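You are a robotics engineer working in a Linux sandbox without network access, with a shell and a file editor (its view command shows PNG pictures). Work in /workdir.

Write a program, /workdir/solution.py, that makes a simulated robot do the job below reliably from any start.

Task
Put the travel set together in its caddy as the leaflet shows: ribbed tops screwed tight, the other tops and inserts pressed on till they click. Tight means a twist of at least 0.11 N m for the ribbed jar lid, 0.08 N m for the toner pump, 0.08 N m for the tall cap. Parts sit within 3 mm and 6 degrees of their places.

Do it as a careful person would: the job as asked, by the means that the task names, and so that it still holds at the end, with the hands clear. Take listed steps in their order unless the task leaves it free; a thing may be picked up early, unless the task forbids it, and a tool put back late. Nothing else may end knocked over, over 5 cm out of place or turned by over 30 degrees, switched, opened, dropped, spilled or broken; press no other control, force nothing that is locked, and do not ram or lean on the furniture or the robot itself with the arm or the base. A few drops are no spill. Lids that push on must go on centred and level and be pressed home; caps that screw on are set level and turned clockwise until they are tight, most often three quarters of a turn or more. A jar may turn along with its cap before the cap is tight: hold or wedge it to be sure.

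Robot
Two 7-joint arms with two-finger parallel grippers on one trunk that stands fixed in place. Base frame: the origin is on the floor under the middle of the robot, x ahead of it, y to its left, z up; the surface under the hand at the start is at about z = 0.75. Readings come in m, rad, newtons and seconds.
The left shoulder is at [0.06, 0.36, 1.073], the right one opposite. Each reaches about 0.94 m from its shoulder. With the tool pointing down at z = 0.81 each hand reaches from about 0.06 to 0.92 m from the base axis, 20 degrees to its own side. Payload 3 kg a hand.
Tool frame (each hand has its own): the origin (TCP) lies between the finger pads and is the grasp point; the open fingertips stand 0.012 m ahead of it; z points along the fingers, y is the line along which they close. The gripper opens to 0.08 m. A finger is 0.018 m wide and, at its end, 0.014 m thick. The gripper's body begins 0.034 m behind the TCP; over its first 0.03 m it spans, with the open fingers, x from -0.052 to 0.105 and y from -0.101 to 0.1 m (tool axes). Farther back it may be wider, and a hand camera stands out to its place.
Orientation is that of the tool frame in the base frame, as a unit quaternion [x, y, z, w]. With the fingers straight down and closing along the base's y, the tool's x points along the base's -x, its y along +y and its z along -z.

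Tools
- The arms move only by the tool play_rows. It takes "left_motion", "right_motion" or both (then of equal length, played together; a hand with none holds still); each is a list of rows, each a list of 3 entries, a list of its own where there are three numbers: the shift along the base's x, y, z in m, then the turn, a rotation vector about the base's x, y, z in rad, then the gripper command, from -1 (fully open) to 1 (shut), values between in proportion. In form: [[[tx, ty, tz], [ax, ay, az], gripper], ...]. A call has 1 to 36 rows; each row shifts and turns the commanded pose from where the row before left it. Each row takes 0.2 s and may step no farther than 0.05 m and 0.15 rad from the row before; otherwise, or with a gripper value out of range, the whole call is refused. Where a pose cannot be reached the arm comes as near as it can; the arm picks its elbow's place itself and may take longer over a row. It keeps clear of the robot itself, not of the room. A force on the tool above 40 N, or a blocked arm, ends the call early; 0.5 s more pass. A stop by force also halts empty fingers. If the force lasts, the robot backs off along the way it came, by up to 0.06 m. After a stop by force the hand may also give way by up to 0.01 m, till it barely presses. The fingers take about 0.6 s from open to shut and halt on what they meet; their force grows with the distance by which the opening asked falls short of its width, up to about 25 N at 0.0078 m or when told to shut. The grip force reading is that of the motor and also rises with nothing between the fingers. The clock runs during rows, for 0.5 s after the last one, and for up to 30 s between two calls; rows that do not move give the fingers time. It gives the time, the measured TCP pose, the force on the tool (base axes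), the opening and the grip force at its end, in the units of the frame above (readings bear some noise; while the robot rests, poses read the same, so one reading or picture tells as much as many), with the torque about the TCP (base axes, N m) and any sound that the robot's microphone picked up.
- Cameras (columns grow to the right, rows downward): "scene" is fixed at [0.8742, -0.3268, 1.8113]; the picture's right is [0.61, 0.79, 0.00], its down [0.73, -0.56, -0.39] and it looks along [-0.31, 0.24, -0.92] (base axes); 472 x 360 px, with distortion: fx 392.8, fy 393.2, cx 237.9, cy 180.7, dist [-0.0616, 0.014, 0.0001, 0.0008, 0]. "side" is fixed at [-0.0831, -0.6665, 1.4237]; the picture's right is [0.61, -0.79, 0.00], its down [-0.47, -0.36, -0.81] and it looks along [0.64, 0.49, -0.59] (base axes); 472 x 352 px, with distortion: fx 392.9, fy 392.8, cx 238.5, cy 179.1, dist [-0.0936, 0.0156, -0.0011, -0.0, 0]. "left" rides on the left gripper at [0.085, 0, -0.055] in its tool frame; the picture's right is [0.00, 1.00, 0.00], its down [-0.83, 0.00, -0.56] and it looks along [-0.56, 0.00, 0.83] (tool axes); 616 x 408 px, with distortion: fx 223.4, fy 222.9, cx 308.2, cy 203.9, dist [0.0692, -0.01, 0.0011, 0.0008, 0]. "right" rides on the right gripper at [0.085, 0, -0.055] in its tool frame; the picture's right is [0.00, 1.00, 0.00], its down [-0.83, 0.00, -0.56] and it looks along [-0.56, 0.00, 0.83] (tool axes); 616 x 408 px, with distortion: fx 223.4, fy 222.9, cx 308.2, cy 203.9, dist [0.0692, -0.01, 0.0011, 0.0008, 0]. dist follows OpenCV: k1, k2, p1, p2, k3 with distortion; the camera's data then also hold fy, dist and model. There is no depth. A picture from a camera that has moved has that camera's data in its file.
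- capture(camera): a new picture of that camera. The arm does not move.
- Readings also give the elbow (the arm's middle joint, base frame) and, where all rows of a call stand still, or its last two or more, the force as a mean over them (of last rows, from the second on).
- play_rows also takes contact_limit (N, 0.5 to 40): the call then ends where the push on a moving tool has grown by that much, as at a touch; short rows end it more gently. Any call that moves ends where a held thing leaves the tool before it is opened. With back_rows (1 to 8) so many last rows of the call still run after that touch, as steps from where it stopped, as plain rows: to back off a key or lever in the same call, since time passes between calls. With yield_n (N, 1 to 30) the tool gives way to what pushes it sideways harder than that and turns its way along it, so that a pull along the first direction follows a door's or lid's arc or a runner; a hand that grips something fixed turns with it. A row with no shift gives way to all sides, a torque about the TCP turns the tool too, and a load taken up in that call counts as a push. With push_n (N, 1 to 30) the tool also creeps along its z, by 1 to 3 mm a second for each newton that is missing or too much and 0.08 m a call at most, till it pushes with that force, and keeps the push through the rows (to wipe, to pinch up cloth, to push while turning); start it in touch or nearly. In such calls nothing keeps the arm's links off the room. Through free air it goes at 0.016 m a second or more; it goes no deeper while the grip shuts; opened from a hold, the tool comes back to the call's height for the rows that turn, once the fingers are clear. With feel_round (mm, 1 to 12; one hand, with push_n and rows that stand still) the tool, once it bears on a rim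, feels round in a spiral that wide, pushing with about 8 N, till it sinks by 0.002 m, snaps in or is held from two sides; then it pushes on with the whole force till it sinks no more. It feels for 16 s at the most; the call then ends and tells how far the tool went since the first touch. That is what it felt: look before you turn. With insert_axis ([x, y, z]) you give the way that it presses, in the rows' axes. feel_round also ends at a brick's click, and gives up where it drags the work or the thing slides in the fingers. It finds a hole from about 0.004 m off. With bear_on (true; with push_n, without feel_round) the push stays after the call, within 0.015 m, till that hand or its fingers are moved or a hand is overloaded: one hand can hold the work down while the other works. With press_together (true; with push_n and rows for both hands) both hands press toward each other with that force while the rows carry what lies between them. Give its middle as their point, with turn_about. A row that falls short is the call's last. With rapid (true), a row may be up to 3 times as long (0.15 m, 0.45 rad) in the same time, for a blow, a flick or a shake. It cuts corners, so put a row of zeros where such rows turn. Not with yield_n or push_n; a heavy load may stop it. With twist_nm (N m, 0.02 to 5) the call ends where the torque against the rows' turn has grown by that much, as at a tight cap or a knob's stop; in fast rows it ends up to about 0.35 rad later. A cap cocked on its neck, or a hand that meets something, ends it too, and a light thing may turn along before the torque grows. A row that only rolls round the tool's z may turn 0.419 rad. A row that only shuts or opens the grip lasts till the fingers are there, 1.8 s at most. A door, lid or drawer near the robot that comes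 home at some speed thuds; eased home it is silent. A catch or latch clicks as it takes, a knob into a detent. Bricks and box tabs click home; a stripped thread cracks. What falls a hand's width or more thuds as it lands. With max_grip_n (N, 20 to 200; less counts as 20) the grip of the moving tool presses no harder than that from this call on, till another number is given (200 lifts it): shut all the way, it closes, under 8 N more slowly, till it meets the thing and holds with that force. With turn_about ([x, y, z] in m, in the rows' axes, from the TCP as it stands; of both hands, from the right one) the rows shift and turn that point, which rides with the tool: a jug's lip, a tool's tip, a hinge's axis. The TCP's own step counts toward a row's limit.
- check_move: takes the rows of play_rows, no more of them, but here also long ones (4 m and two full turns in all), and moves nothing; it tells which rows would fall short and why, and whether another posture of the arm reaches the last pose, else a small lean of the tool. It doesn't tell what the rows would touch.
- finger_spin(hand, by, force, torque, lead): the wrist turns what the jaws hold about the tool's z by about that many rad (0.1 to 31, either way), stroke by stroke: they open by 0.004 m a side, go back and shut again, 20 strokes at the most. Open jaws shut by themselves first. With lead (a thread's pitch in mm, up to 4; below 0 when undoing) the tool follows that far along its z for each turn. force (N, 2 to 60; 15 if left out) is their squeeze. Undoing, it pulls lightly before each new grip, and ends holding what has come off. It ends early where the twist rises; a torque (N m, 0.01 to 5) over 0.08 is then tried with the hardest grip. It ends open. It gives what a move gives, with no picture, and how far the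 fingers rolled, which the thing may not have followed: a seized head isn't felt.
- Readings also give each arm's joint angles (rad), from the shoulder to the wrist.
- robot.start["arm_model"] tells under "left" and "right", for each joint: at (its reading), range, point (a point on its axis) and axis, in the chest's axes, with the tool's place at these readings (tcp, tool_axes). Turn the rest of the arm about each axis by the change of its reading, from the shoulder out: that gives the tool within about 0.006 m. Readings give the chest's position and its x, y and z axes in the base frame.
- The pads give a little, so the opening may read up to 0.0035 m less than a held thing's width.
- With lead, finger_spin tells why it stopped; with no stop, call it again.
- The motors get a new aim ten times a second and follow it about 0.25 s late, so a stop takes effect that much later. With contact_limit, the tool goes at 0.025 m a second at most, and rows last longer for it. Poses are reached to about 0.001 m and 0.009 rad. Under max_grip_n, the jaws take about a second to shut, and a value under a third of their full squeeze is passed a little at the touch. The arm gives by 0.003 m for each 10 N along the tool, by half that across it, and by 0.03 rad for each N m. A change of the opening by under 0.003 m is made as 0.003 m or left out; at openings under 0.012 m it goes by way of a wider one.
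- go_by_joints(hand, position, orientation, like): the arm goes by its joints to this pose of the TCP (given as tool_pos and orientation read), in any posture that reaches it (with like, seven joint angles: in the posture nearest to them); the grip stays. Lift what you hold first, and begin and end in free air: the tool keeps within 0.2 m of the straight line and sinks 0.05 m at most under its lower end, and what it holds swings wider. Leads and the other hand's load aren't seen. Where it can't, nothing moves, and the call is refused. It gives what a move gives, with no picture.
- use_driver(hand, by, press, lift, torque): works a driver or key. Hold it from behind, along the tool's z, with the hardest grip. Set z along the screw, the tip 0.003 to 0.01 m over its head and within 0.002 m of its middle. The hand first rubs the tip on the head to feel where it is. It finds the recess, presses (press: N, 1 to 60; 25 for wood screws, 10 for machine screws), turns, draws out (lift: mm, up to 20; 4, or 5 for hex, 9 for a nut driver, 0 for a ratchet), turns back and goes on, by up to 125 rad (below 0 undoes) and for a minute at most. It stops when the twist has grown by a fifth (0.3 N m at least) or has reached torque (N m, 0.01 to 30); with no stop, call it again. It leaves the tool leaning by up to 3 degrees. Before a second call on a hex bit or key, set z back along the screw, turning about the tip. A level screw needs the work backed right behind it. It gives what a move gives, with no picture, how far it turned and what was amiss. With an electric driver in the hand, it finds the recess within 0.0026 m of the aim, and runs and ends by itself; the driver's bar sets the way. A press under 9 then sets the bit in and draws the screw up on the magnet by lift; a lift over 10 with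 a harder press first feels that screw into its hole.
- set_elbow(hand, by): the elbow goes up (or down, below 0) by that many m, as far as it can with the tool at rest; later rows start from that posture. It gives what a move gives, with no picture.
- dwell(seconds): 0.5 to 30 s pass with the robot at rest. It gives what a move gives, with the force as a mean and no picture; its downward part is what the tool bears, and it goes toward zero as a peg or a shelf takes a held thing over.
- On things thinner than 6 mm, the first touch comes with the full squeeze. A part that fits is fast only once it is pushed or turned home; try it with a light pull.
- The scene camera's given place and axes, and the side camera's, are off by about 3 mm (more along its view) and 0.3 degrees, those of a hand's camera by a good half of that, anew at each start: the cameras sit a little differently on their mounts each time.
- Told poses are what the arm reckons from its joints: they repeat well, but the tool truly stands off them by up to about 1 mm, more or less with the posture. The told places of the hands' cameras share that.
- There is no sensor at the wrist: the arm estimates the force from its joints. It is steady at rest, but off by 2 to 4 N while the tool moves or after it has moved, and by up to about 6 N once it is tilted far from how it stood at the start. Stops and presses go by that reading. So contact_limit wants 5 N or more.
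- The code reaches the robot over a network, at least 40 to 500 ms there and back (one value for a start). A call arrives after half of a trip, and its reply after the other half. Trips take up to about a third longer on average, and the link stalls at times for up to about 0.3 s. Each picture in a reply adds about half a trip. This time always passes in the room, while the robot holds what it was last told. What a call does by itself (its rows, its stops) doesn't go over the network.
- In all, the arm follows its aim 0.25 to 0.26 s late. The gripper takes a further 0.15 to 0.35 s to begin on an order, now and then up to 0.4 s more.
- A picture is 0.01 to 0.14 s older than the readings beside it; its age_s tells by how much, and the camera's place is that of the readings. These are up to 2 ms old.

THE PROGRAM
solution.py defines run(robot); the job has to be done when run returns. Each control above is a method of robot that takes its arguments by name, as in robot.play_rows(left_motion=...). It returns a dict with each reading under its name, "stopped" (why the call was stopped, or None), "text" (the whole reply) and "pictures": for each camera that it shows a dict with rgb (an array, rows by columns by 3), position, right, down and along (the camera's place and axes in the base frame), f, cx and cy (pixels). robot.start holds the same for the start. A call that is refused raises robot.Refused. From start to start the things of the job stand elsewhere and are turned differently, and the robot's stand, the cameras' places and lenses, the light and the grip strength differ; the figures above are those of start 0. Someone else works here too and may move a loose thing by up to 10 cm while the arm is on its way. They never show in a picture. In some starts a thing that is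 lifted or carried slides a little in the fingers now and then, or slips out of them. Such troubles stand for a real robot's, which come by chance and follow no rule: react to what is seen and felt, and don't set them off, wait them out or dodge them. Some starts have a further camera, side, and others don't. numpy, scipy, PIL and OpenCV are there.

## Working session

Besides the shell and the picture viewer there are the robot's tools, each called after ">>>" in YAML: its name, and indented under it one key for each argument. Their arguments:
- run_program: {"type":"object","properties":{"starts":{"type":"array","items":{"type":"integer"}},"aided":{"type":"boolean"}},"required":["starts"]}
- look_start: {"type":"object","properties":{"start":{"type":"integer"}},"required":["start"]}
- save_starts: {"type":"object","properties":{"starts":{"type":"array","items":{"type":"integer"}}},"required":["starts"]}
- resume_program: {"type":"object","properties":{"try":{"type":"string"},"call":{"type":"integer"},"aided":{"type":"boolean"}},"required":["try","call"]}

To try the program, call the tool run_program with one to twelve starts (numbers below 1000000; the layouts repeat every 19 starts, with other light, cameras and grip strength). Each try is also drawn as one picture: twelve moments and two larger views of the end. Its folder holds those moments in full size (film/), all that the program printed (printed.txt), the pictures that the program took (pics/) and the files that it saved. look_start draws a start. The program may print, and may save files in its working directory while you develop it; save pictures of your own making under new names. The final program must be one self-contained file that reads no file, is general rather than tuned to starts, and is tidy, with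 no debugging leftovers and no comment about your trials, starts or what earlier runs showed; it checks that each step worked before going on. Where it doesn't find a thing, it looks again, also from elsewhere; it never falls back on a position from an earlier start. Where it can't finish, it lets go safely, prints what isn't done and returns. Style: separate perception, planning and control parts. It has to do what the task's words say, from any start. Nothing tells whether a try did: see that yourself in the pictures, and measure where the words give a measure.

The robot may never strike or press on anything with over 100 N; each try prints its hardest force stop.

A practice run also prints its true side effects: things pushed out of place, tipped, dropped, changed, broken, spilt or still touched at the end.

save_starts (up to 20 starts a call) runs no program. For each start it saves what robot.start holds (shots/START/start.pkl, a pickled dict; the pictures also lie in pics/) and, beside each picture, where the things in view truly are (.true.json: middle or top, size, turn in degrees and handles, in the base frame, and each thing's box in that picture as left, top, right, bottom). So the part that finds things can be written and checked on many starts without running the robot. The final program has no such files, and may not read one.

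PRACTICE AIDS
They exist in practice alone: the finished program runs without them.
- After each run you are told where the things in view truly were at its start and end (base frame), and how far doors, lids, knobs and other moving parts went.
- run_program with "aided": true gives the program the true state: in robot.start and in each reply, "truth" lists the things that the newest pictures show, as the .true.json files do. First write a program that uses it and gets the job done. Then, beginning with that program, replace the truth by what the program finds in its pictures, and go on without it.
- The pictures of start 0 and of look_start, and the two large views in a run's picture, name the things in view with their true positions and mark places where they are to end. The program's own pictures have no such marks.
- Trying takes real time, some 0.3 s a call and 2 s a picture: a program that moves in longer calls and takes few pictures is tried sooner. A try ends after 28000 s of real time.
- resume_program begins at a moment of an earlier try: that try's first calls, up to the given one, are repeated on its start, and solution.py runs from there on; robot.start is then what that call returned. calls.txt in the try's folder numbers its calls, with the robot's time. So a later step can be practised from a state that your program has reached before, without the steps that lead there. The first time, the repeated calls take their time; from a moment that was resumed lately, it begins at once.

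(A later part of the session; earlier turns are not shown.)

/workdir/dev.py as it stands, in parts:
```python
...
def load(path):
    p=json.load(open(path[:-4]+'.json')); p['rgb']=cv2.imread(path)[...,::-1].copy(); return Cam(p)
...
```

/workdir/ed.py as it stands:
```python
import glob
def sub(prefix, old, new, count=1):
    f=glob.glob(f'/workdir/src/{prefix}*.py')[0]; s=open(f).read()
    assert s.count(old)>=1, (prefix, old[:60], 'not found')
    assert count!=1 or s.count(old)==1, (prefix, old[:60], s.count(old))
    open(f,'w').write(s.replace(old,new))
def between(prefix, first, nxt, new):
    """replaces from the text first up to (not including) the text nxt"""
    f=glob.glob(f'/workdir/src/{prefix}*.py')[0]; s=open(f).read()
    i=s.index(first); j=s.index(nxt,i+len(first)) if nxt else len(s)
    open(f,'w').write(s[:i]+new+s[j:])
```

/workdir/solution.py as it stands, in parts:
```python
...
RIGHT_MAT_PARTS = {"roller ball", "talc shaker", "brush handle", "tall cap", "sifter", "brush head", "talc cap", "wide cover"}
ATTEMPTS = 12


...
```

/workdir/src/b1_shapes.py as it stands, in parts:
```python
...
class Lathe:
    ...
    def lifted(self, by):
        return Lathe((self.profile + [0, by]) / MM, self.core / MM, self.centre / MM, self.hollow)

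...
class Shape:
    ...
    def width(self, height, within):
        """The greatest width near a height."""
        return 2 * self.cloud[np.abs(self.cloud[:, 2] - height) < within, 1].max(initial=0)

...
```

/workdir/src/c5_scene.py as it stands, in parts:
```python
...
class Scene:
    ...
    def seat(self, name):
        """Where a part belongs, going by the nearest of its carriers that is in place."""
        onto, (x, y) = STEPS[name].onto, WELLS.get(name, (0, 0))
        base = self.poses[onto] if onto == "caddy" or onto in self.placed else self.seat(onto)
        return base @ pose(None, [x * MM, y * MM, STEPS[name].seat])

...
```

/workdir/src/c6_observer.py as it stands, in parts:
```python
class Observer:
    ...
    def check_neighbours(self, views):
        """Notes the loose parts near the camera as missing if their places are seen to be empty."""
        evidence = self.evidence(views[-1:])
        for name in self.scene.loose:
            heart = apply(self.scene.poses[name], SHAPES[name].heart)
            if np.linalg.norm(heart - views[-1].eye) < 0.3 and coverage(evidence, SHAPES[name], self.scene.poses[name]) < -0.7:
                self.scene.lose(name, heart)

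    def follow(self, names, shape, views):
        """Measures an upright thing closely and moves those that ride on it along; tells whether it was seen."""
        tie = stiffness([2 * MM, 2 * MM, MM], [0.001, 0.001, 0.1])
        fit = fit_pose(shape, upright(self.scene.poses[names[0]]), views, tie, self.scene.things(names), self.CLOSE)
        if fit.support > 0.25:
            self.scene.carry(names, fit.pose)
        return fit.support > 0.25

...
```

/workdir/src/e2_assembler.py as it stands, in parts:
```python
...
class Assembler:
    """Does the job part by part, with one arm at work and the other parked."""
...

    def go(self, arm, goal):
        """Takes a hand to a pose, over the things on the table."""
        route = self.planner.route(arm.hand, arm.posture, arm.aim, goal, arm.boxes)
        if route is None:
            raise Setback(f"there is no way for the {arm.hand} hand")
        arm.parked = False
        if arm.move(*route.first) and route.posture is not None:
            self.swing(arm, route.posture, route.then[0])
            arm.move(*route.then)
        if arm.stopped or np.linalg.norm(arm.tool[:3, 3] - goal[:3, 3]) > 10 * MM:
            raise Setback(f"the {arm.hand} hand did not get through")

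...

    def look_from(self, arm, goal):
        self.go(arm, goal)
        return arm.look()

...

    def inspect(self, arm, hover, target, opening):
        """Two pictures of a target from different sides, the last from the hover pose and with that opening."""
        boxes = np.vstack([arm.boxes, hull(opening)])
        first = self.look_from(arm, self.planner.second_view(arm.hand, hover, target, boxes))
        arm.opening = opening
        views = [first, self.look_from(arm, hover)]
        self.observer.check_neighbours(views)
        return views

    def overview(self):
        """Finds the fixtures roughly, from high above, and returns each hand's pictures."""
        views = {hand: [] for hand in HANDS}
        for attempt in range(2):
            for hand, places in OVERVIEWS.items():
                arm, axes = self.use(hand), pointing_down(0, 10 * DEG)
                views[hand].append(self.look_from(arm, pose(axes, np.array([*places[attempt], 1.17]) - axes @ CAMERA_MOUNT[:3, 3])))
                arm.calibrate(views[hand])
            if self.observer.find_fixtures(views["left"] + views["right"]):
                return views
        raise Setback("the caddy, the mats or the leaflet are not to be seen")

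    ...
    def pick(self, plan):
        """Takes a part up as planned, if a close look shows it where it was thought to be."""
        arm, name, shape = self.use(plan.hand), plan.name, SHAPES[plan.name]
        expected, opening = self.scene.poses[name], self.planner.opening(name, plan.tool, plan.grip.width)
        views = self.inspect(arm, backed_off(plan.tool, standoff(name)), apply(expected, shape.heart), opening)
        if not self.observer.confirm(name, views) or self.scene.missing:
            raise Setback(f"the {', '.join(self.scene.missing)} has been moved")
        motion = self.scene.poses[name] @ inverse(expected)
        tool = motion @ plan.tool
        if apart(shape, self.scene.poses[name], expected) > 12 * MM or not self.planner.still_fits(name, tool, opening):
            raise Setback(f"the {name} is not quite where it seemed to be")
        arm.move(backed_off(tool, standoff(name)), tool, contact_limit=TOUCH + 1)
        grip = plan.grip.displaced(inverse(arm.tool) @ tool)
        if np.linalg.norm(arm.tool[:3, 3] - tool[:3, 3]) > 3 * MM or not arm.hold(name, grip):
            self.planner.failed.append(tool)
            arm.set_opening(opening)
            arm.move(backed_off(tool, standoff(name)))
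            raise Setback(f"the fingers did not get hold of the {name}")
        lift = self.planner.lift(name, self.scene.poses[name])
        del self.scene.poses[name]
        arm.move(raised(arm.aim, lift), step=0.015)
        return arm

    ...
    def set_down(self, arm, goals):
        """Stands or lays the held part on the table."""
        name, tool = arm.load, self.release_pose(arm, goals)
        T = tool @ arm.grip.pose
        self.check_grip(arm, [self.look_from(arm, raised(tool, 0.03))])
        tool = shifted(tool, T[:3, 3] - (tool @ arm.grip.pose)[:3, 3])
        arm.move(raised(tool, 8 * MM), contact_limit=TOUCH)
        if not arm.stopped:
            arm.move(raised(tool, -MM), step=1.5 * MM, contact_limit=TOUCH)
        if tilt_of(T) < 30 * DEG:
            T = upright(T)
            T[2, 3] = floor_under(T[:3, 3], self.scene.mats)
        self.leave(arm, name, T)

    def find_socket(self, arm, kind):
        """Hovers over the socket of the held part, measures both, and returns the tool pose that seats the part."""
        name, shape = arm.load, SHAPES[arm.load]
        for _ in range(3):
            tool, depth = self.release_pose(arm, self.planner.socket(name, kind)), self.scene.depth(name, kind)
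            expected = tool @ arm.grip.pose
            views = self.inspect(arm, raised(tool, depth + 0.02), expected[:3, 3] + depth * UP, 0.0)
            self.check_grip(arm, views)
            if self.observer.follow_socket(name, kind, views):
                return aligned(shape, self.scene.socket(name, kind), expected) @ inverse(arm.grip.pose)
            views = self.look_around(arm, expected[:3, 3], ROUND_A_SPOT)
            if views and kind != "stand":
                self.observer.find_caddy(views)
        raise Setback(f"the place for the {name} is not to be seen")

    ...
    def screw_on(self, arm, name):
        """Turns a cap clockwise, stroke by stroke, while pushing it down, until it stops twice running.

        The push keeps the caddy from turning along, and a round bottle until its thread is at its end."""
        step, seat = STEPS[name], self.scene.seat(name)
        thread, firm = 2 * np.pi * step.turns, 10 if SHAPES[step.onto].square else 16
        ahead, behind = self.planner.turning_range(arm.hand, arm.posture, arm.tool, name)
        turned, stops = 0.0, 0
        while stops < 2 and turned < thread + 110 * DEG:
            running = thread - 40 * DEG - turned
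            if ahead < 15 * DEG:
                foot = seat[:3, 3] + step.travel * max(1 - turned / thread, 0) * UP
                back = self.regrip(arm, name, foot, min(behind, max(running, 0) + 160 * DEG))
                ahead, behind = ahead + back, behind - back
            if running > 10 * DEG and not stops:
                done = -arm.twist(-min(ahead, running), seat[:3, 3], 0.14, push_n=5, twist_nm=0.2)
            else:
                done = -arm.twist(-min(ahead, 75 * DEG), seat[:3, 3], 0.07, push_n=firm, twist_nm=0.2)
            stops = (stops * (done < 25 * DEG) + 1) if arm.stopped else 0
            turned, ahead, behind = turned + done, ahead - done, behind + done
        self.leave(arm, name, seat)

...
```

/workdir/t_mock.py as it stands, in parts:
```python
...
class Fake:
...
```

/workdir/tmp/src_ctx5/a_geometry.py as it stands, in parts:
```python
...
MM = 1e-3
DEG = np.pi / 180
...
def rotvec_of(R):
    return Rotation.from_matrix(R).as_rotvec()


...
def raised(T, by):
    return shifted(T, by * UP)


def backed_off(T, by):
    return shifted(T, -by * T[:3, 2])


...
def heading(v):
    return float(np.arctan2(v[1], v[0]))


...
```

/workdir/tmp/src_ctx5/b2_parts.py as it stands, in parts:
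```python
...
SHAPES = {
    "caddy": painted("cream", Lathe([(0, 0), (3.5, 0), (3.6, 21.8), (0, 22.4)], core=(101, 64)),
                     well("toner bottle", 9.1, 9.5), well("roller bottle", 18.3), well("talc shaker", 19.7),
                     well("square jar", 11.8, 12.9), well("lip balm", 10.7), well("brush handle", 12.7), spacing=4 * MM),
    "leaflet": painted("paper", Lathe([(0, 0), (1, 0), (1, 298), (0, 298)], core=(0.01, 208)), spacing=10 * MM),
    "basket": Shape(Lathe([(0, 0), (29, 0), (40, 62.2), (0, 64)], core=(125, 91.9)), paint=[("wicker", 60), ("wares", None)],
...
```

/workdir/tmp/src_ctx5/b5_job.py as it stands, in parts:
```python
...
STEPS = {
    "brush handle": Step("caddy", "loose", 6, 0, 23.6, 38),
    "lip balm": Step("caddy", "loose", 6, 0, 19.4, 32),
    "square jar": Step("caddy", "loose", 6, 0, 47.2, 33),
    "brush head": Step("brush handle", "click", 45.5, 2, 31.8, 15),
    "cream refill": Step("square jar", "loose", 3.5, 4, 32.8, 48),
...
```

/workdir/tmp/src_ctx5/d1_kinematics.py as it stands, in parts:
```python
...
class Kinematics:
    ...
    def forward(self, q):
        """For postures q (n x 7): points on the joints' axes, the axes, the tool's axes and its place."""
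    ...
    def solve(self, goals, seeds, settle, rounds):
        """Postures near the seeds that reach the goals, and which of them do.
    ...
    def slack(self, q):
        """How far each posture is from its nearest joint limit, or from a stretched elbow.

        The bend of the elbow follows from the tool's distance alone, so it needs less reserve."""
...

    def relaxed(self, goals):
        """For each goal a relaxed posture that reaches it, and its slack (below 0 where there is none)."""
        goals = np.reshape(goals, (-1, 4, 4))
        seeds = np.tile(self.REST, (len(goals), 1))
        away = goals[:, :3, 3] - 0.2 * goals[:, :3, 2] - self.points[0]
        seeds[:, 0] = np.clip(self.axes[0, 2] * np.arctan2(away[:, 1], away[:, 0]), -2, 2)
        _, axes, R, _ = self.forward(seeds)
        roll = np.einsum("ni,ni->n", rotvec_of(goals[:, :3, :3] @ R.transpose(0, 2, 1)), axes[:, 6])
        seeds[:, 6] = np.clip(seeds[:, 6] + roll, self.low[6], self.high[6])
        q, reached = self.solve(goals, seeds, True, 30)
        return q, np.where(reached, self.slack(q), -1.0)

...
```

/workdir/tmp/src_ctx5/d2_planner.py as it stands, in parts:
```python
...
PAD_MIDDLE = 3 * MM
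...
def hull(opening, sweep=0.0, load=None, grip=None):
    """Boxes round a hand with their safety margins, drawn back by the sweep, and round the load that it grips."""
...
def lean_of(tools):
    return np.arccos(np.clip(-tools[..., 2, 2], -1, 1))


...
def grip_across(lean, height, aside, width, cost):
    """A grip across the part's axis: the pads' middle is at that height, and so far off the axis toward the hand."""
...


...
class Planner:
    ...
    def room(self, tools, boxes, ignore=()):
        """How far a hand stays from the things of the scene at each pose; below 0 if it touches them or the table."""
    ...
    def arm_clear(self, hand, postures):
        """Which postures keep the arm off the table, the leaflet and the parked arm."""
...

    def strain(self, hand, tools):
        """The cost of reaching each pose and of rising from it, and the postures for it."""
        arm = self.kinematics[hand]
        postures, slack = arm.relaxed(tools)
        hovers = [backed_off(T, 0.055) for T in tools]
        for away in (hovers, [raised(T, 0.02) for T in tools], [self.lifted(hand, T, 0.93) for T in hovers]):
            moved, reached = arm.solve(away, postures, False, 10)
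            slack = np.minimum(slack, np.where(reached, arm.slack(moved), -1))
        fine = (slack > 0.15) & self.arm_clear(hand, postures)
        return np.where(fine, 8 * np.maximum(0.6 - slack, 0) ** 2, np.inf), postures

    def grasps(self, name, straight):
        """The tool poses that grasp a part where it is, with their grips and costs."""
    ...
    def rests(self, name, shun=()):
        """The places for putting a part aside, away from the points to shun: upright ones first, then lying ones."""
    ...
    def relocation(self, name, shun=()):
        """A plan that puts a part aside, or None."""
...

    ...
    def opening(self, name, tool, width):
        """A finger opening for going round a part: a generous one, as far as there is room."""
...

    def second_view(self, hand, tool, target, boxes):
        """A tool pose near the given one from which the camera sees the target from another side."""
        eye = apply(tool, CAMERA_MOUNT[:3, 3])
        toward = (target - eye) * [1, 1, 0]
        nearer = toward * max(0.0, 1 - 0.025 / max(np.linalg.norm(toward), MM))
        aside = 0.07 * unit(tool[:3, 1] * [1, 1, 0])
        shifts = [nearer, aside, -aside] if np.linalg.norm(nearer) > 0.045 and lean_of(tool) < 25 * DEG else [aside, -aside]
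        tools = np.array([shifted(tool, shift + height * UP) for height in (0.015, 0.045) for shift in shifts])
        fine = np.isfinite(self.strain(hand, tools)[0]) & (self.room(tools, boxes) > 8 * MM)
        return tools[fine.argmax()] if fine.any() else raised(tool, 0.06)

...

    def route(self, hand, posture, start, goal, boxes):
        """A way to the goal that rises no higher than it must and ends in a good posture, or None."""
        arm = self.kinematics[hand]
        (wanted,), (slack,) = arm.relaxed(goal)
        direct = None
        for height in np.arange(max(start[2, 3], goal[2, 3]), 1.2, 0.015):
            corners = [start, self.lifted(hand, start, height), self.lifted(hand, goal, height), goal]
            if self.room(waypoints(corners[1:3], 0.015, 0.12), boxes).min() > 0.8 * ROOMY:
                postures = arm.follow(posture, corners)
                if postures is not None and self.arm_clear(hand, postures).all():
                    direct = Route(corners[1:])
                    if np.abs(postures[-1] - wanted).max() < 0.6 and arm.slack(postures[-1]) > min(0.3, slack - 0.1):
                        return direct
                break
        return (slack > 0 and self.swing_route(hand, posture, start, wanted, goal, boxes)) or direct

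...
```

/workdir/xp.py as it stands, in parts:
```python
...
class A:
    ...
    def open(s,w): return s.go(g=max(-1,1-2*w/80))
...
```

View /workdir/tmp/map0.png

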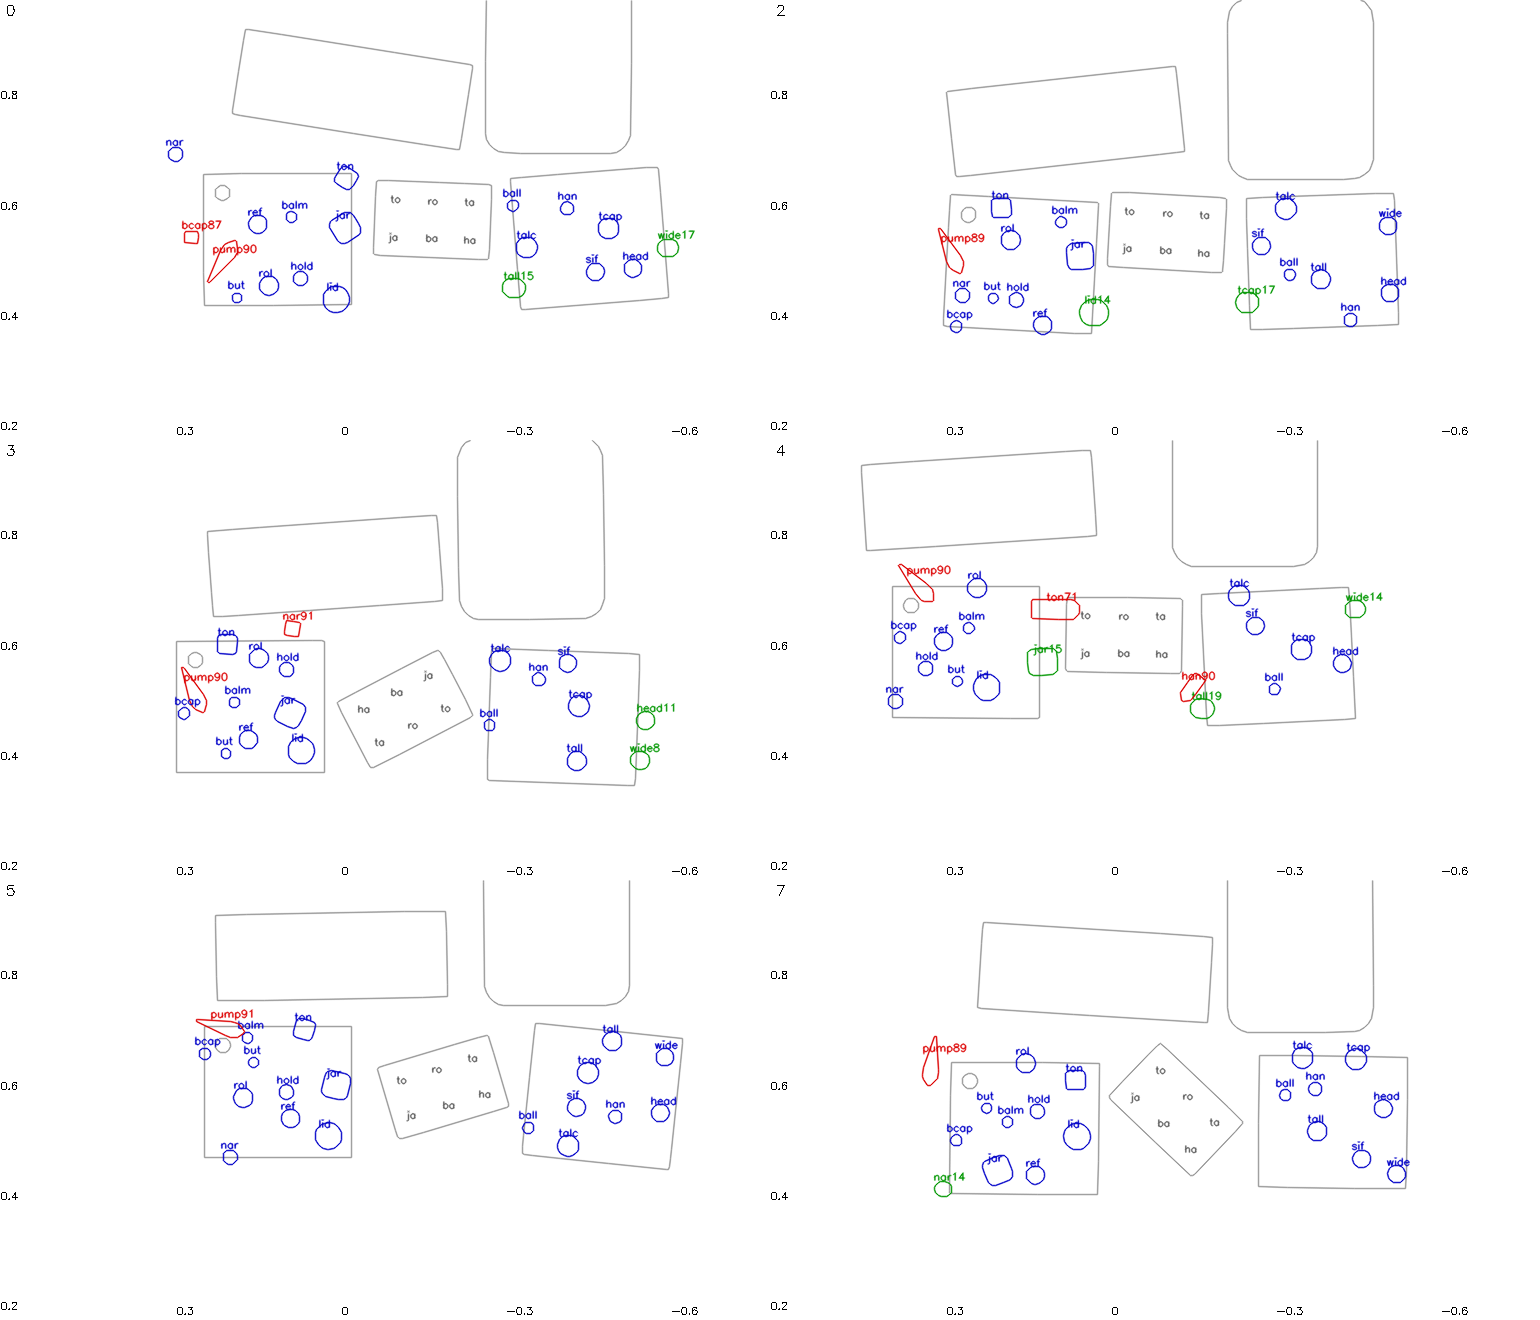

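```bash
cd /workdir && cat > t.py <<'EOF'
from ed import *
between('d1','    def relaxed(','    def follow(','''    def seeds(self, goals):
        """Postures at rest, with the shoulder and the wrist turned toward the goals."""
        seeds = np.tile(self.REST, (len(goals), 1))
        away = goals[:, :3, 3] - 0.2 * goals[:, :3, 2] - self.points[0]
        seeds[:, 0] = np.clip(self.axes[0, 2] * np.arctan2(away[:, 1], away[:, 0]), -2, 2)
        _, axes, R, _ = self.forward(seeds)
        roll = np.einsum("ni,ni->n", rotvec_of(goals[:, :3, :3] @ R.transpose(0, 2, 1)), axes[:, 6])
        seeds[:, 6] = np.clip(seeds[:, 6] + roll, self.low[6], self.high[6])
        return seeds

    def relaxed(self, goals, bound_for=None):
        """For each goal a relaxed posture that reaches it, and its slack (below 0 where there is none).

        On the way to another pose, the postures are like the one for that."""
        goals = np.reshape(goals, (-1, 4, 4))
        seeds = self.seeds(goals) if bound_for is None else np.repeat(self.relaxed(bound_for)[0], len(goals), 0)
        q, reached = self.solve(goals, seeds, True, 30 if bound_for is None else 12)
        return q, np.where(reached, self.slack(q), -1.0)

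''')
sub('d2','''    def strain(self, hand, tools):''','''    def strain(self, hand, tools, bound_for=None):''')
sub('d2','postures, slack = arm.relaxed(tools)','postures, slack = arm.relaxed(tools, bound_for)')
sub('d2','''    def second_view(self, hand, tool, target, boxes):''','''    def second_view(self, hand, tool, target, boxes, bound_for=None):''')
sub('d2','''np.isfinite(self.strain(hand, tools)[0]) & (self.room(tools, boxes) > 8 * MM)''','''np.isfinite(self.strain(hand, tools, bound_for)[0]) & (self.room(tools, boxes) > 8 * MM)''')
sub('d2','''    def route(self, hand, posture, start, goal, boxes):''','''    def route(self, hand, posture, start, goal, boxes, bound_for=None):''')
sub('d2','''(wanted,), (slack,) = arm.relaxed(goal)''','''(wanted,), (slack,) = arm.relaxed(goal, bound_for)''')
sub('e2','''    def go(self, arm, goal):
        """Takes a hand to a pose, over the things on the table."""
        route = self.planner.route(arm.hand, arm.posture, arm.aim, goal, arm.boxes)''','''    def go(self, arm, goal, bound_for=None):
        """Takes a hand to a pose, over the things on the table, in a posture that suits the pose it is bound for."""
        route = self.planner.route(arm.hand, arm.posture, arm.aim, goal, arm.boxes, bound_for)''')
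sub('e2','''    def look_from(self, arm, goal):
        self.go(arm, goal)''','''    def look_from(self, arm, goal, bound_for=None):
        self.go(arm, goal, bound_for)''')
between('e2','    def inspect(','    def overview(','''    def inspect(self, arm, tool, hover, target, opening):
        """On the way to a tool pose, two pictures of a target: from aside, and from the hover pose with that opening."""
        aside = self.planner.second_view(arm.hand, hover, target, np.vstack([arm.boxes, hull(opening)]), tool)
        first = self.look_from(arm, aside, tool)
        arm.opening = opening
        views = [first, self.look_from(arm, hover, tool)]
        self.observer.check_neighbours(views)
        return views

''')
sub('e2','self.inspect(arm, backed_off(','self.inspect(arm, plan.tool, backed_off(')
sub('e2','self.inspect(arm, raised(tool, depth','self.inspect(arm, tool, raised(tool, depth')
sub('e2','self.look_from(arm, raised(tool, 0.03))','self.look_from(arm, raised(tool, 0.03), tool)')
EOF
python t.py; export OMP_NUM_THREADS=1; time (python t_mock.py 4 12 & python t_mock.py 13 5 > tmp/o2; wait; cat tmp/o2)
```

```text
4 cpu 33 t 873 pics 115 jumps 6   brush handle:r 91>90f w54 9cm | brush handle:r 90>0f w23 14cm | toner bottle:l 71>0f w35 9cm | toner pump:l 90>90f w3 13cm | toner pump:l 90>0s w27 9cm
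12 cpu 17 t 854 pics 112 jumps 5   tight balm cap 0.5 | roller bottle:l 68>0f w34 15cm | tight roller bottle 0.7 | toner pump:l 84>90f w27 16cm | toner pump:l 90>90f w27 5cm | toner pump:l 90>0s w27 22cm
13 cpu 28 t 844 pics 111 jumps 13 LEFT ['wide cover']  brush handle:r 90>90f w54 34cm | brush handle:r 90>0f w23 11cm | brush head:r 0>0f w32 15cm | toner pump:l 91>90f w27 15cm | toner pump:r 90>0s w27 18cm
5 cpu 98 t 897 pics 117 jumps 10   wide cover:r 63>90f w32 16cm | wide cover:r 90>0f w32 6cm | balm cap:l 0>0f w20 9cm | toner pump:l 87>90f w3 23cm | toner pump:l 90>0s w27 16cm
real	2m6.935s
user	2m57.311s
sys	0m0.322s
```

View /workdir/tmp/map1.png

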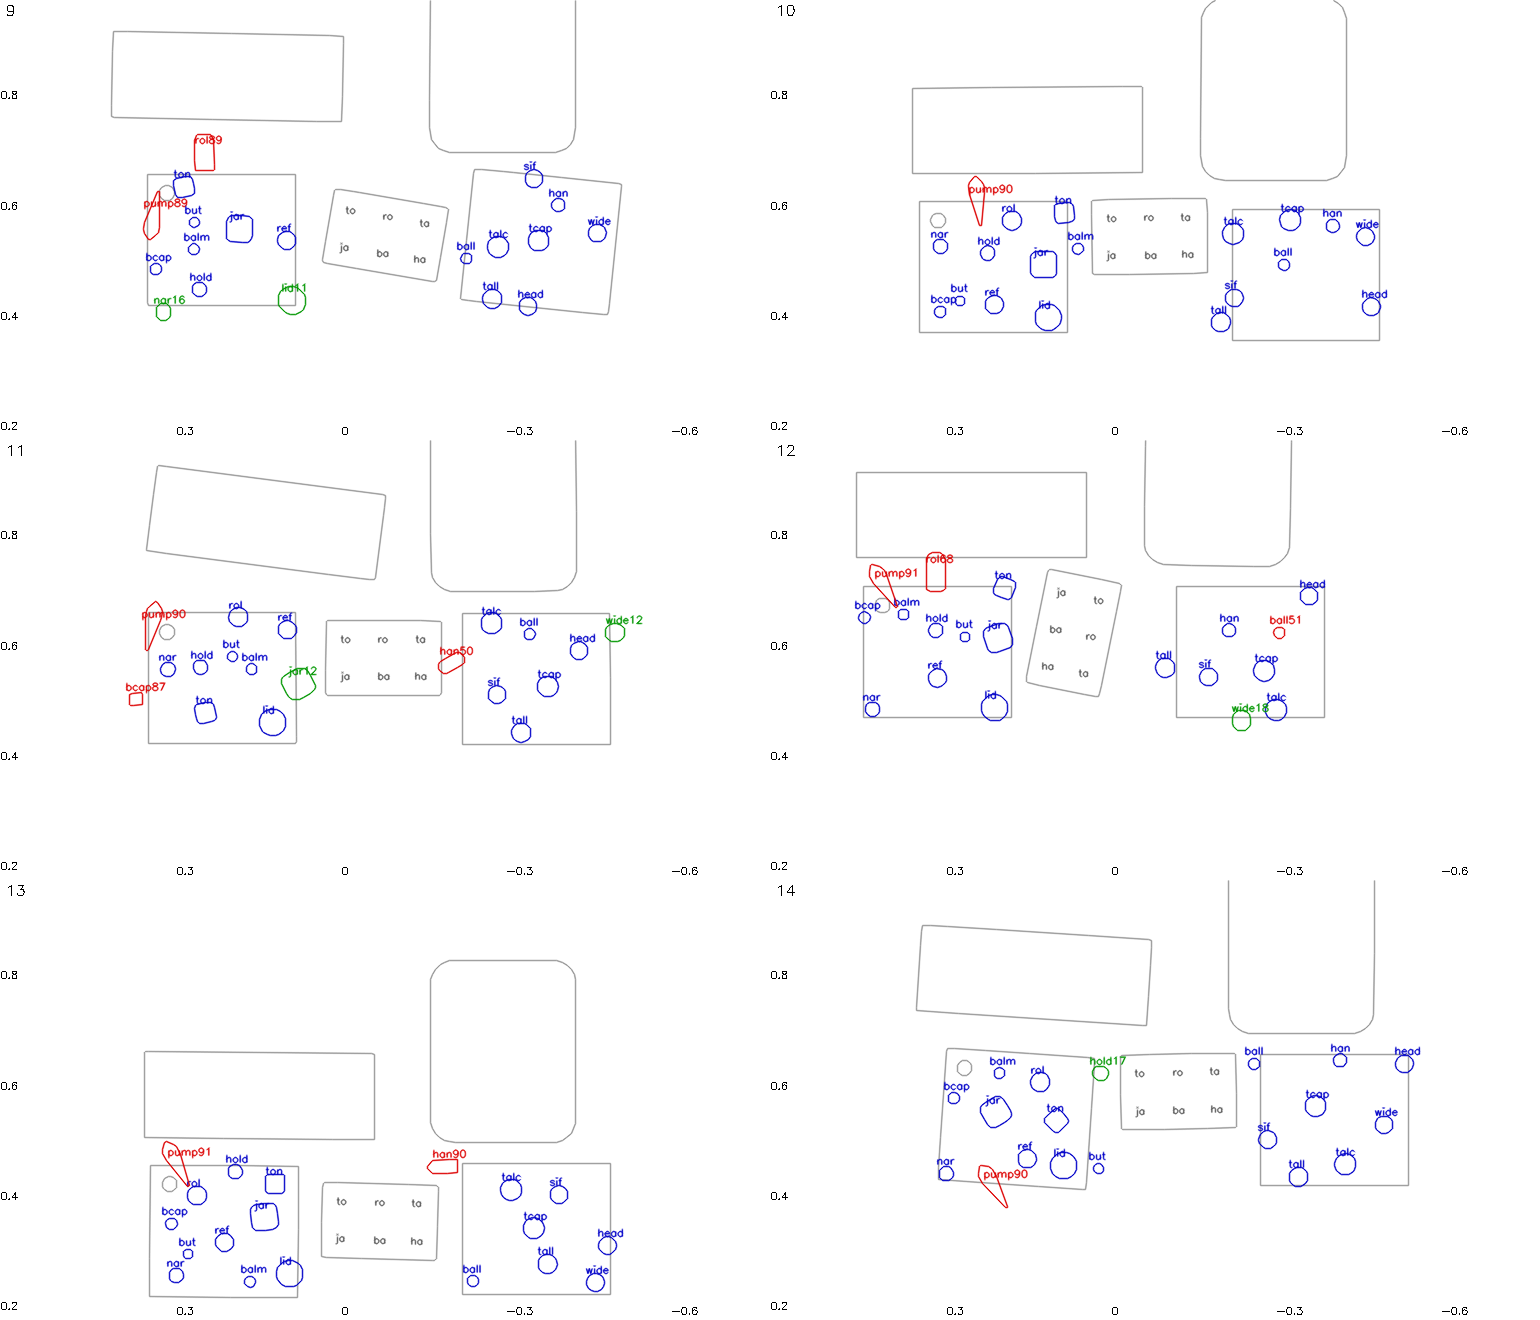

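```bash
cd /workdir && cat > t.py <<'EOF'
from t_mock import *
s=13
D={n:v[0] for n,v in pickle.load(open(f'tmp/det{s}.pkl','rb')).items()}; R=Fake(pickle.load(open(f'shots/{s%19}/start.pkl','rb'))); J=Assembler(R); S=J.scene; P=J.planner
S.poses=dict(D); S.table,S.bare=pickle.load(open(f'tmp/bare{s}.pkl','rb'))
for n in list(STEPS)[:5]: S.poses[n]=S.seat(n); S.placed.append(n)
n='wide cover'; K=P.kinematics['right']; print(S.poses[n][:3,3],K.points[0])
tools,kinds,costs=P.grasps(n,False); print(len(tools))
st,q=P.strain('right',tools); q0,sl=K.relaxed(tools)
hov=[backed_off(T,.055) for T in tools]; A=[]
for away in (hov,[raised(T, 0.02) for T in tools], [P.lifted('right', T, 0.93) for T in hov]):
    m,r=K.solve(away,q,False,10); A.append(np.where(r,K.slack(m),-1))
cl=P.arm_clear('right',q)
for i in np.argsort(-sl)[:14]: print('yaw %.0f lean %.0f'%(heading(-tools[i,:3,0])/DEG,lean_of(tools[i])/DEG),tools[i,:3,2],q[i],'%.2f'%sl[i],np.array(A)[:,i],cl[i],st[i])
g=next(P.rests(n)); print(len(g.poses),np.unique(g.poses[:,:3,3].round(1),axis=0),np.sort(g.costs)[:3])
print(P.relocation(n))
EOF
python t.py
```

```text
[ 0.25 -0.46  0.75] [ 0.06 -0.36  1.07]
140
yaw -167 lean 0 [ 0. -0. -1.] [-0.75  0.23 -0.12  2.9  -2.02 -0.03 -2.22] 0.26 [-1. -1. -1.] True inf
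yaw -147 lean 0 [ 0. -0. -1.] [-0.07  0.23 -0.04  2.91  1.98  0.01  0.47] 0.24 [-1.   -1.    0.19] True inf
yaw -157 lean 0 [ 0. -0. -1.] [-0.04  0.23 -0.07  2.92  1.97  0.02  0.67] 0.24 [-1.   -1.    0.08] True inf
yaw -147 lean 0 [ 0. -0. -1.] [-0.06  0.21 -0.04  2.93  1.94  0.01  0.53] 0.21 [-1.   -1.    0.18] True inf
yaw -157 lean 0 [ 0. -0. -1.] [-0.05  0.21 -0.05  2.93  1.93  0.01  0.71] 0.21 [-1.   -1.    0.09] True inf
yaw 113 lean 15 [ 0.1  -0.24 -0.97] [-0.54  0.15 -0.07  2.94 -2.47  0.21 -0.12] 0.20 [-1.   0.1 -1. ] True inf
yaw 103 lean 15 [ 0.06 -0.25 -0.97] [-0.52  0.14 -0.11  2.95 -2.31  0.21 -0.11] 0.18 [-1.    0.05 -1.  ] True inf
yaw -167 lean 15 [ 0.25  0.06 -0.97] [-0.23  0.14 -0.12  2.95  2.38  0.23  0.18] 0.17 [-1.    0.08 -1.  ] True inf
yaw 13 lean 15 [ 0.25  0.06 -0.97] [-0.19  0.14 -0.16  2.95  2.38  0.24 -2.95] 0.17 [-1.    0.07 -1.  ] True inf
yaw 93 lean 15 [ 0.01 -0.26 -0.97] [-0.5   0.13 -0.13  2.96 -2.14  0.22 -0.11] 0.15 [-1.    0.    0.05] True inf
yaw -157 lean 15 [ 0.24  0.1  -0.97] [-0.25  0.13 -0.1   2.96  2.23  0.24  0.17] 0.15 [-1.    0.03 -1.  ] True inf
yaw 23 lean 15 [ 0.24  0.1  -0.97] [-0.22  0.13 -0.13  2.96  2.23  0.24 -2.97] 0.14 [-1.    0.03 -1.  ] True inf
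yaw -147 lean 15 [ 0.22  0.14 -0.97] [-0.26  0.13 -0.09  2.98  2.08  0.25  0.15] 0.12 [-1.   -1.    0.05] True inf
yaw 33 lean 15 [ 0.22  0.14 -0.97] [-0.24  0.13 -0.1   2.98  2.08  0.25 -2.99] 0.12 [-1.   -1.    0.05] True inf
720 [[ 0.2 -0.6  0.8]
 [ 0.2 -0.5  0.8]
 [ 0.3 -0.7  0.8]
 [ 0.3 -0.6  0.8]
 [ 0.3 -0.5  0.8]
 [ 0.4 -0.7  0.8]
 [ 0.4 -0.6  0.8]
 [ 0.4 -0.5  0.8]] [0.62 0.62 0.62]
None
```

```bash
cd /workdir && cat > t2.py <<'EOF'
from ed import *
between('d2','''    step = STEPS[name]
    return [grip_across(lean * DEG''','''

@cache
def lying_grips''','''    step = STEPS[name]
    tall = SHAPES[name].width(step.hold - MM, 2.5 * MM) > step.width - MM
    return [grip_across(lean * DEG, step.hold - PAD_MIDDLE + higher * MM, 0, step.width, 0.2 * higher)
            for lean in ([0] if straight else [0, -15, 15, -28, 30, 45]) for higher in (0, 2.5, 5)[:2 + (tall and lean != 0)]]
''')
EOF
python t2.py; python t.py | head -8; python t_mock.py 13
```

```text
[ 0.25 -0.46  0.75] [ 0.06 -0.36  1.07]
291
yaw -27 lean 45 [-0.63  0.32 -0.71] [-0.35  0.29 -0.13  2.72  0.04  0.92 -0.04] 0.63 [0.81 0.59 0.83] True 0.00029669904827763237
yaw -37 lean 45 [-0.56  0.43 -0.71] [-0.4   0.29 -0.13  2.72  0.15  0.92 -0.03] 0.62 [0.81 0.59 0.82] True 0.0007473636109287562
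yaw -17 lean 45 [-0.68  0.21 -0.71] [-0.3   0.29 -0.12  2.73 -0.07  0.91 -0.06] 0.62 [0.8  0.58 0.82] True 0.00228209904277194
yaw -47 lean 45 [-0.48  0.52 -0.71] [-0.44  0.28 -0.14  2.73  0.25  0.92 -0.01] 0.61 [0.79 0.57 0.79] True 0.006067891842248189
yaw -57 lean 45 [-0.38  0.59 -0.71] [-0.49  0.28 -0.15  2.75  0.37  0.91  0.01] 0.58 [0.74 0.54 0.74] True 0.027967587982395355
yaw -67 lean 45 [-0.27  0.65 -0.71] [-0.53  0.27 -0.16  2.77  0.48  0.9   0.02] 0.54 [0.69 0.5  0.67] True 0.08546492532076076
13 cpu 23 t 877 pics 118 jumps 14   brush handle:r 90>90f w54 34cm | brush handle:r 90>0f w23 11cm | brush head:r 0>0f w32 15cm | wide cover:r 0>0f w32 19cm | toner pump:l 91>90f w27 15cm | toner pump:r 90>0s w27 18cm
```

```bash
cd /workdir && cat > t2.py <<'EOF'
from ed import *
sub('e2','''        while stops < 2 and turned < thread + 110 * DEG:
            running = thread - 40 * DEG - turned
''','''        for _ in range(STROKES):
            if stops == 2 or turned > thread + 110 * DEG:
                break
            running = thread - 40 * DEG - turned
''')
sub('e2','''ATTEMPTS = 12
''','''ATTEMPTS = 14
STROKES = 40
''')
EOF
python t2.py; cat src/*.py z_dev.py > solution.py; python -c "import solution"
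```

```text
(no output)
```

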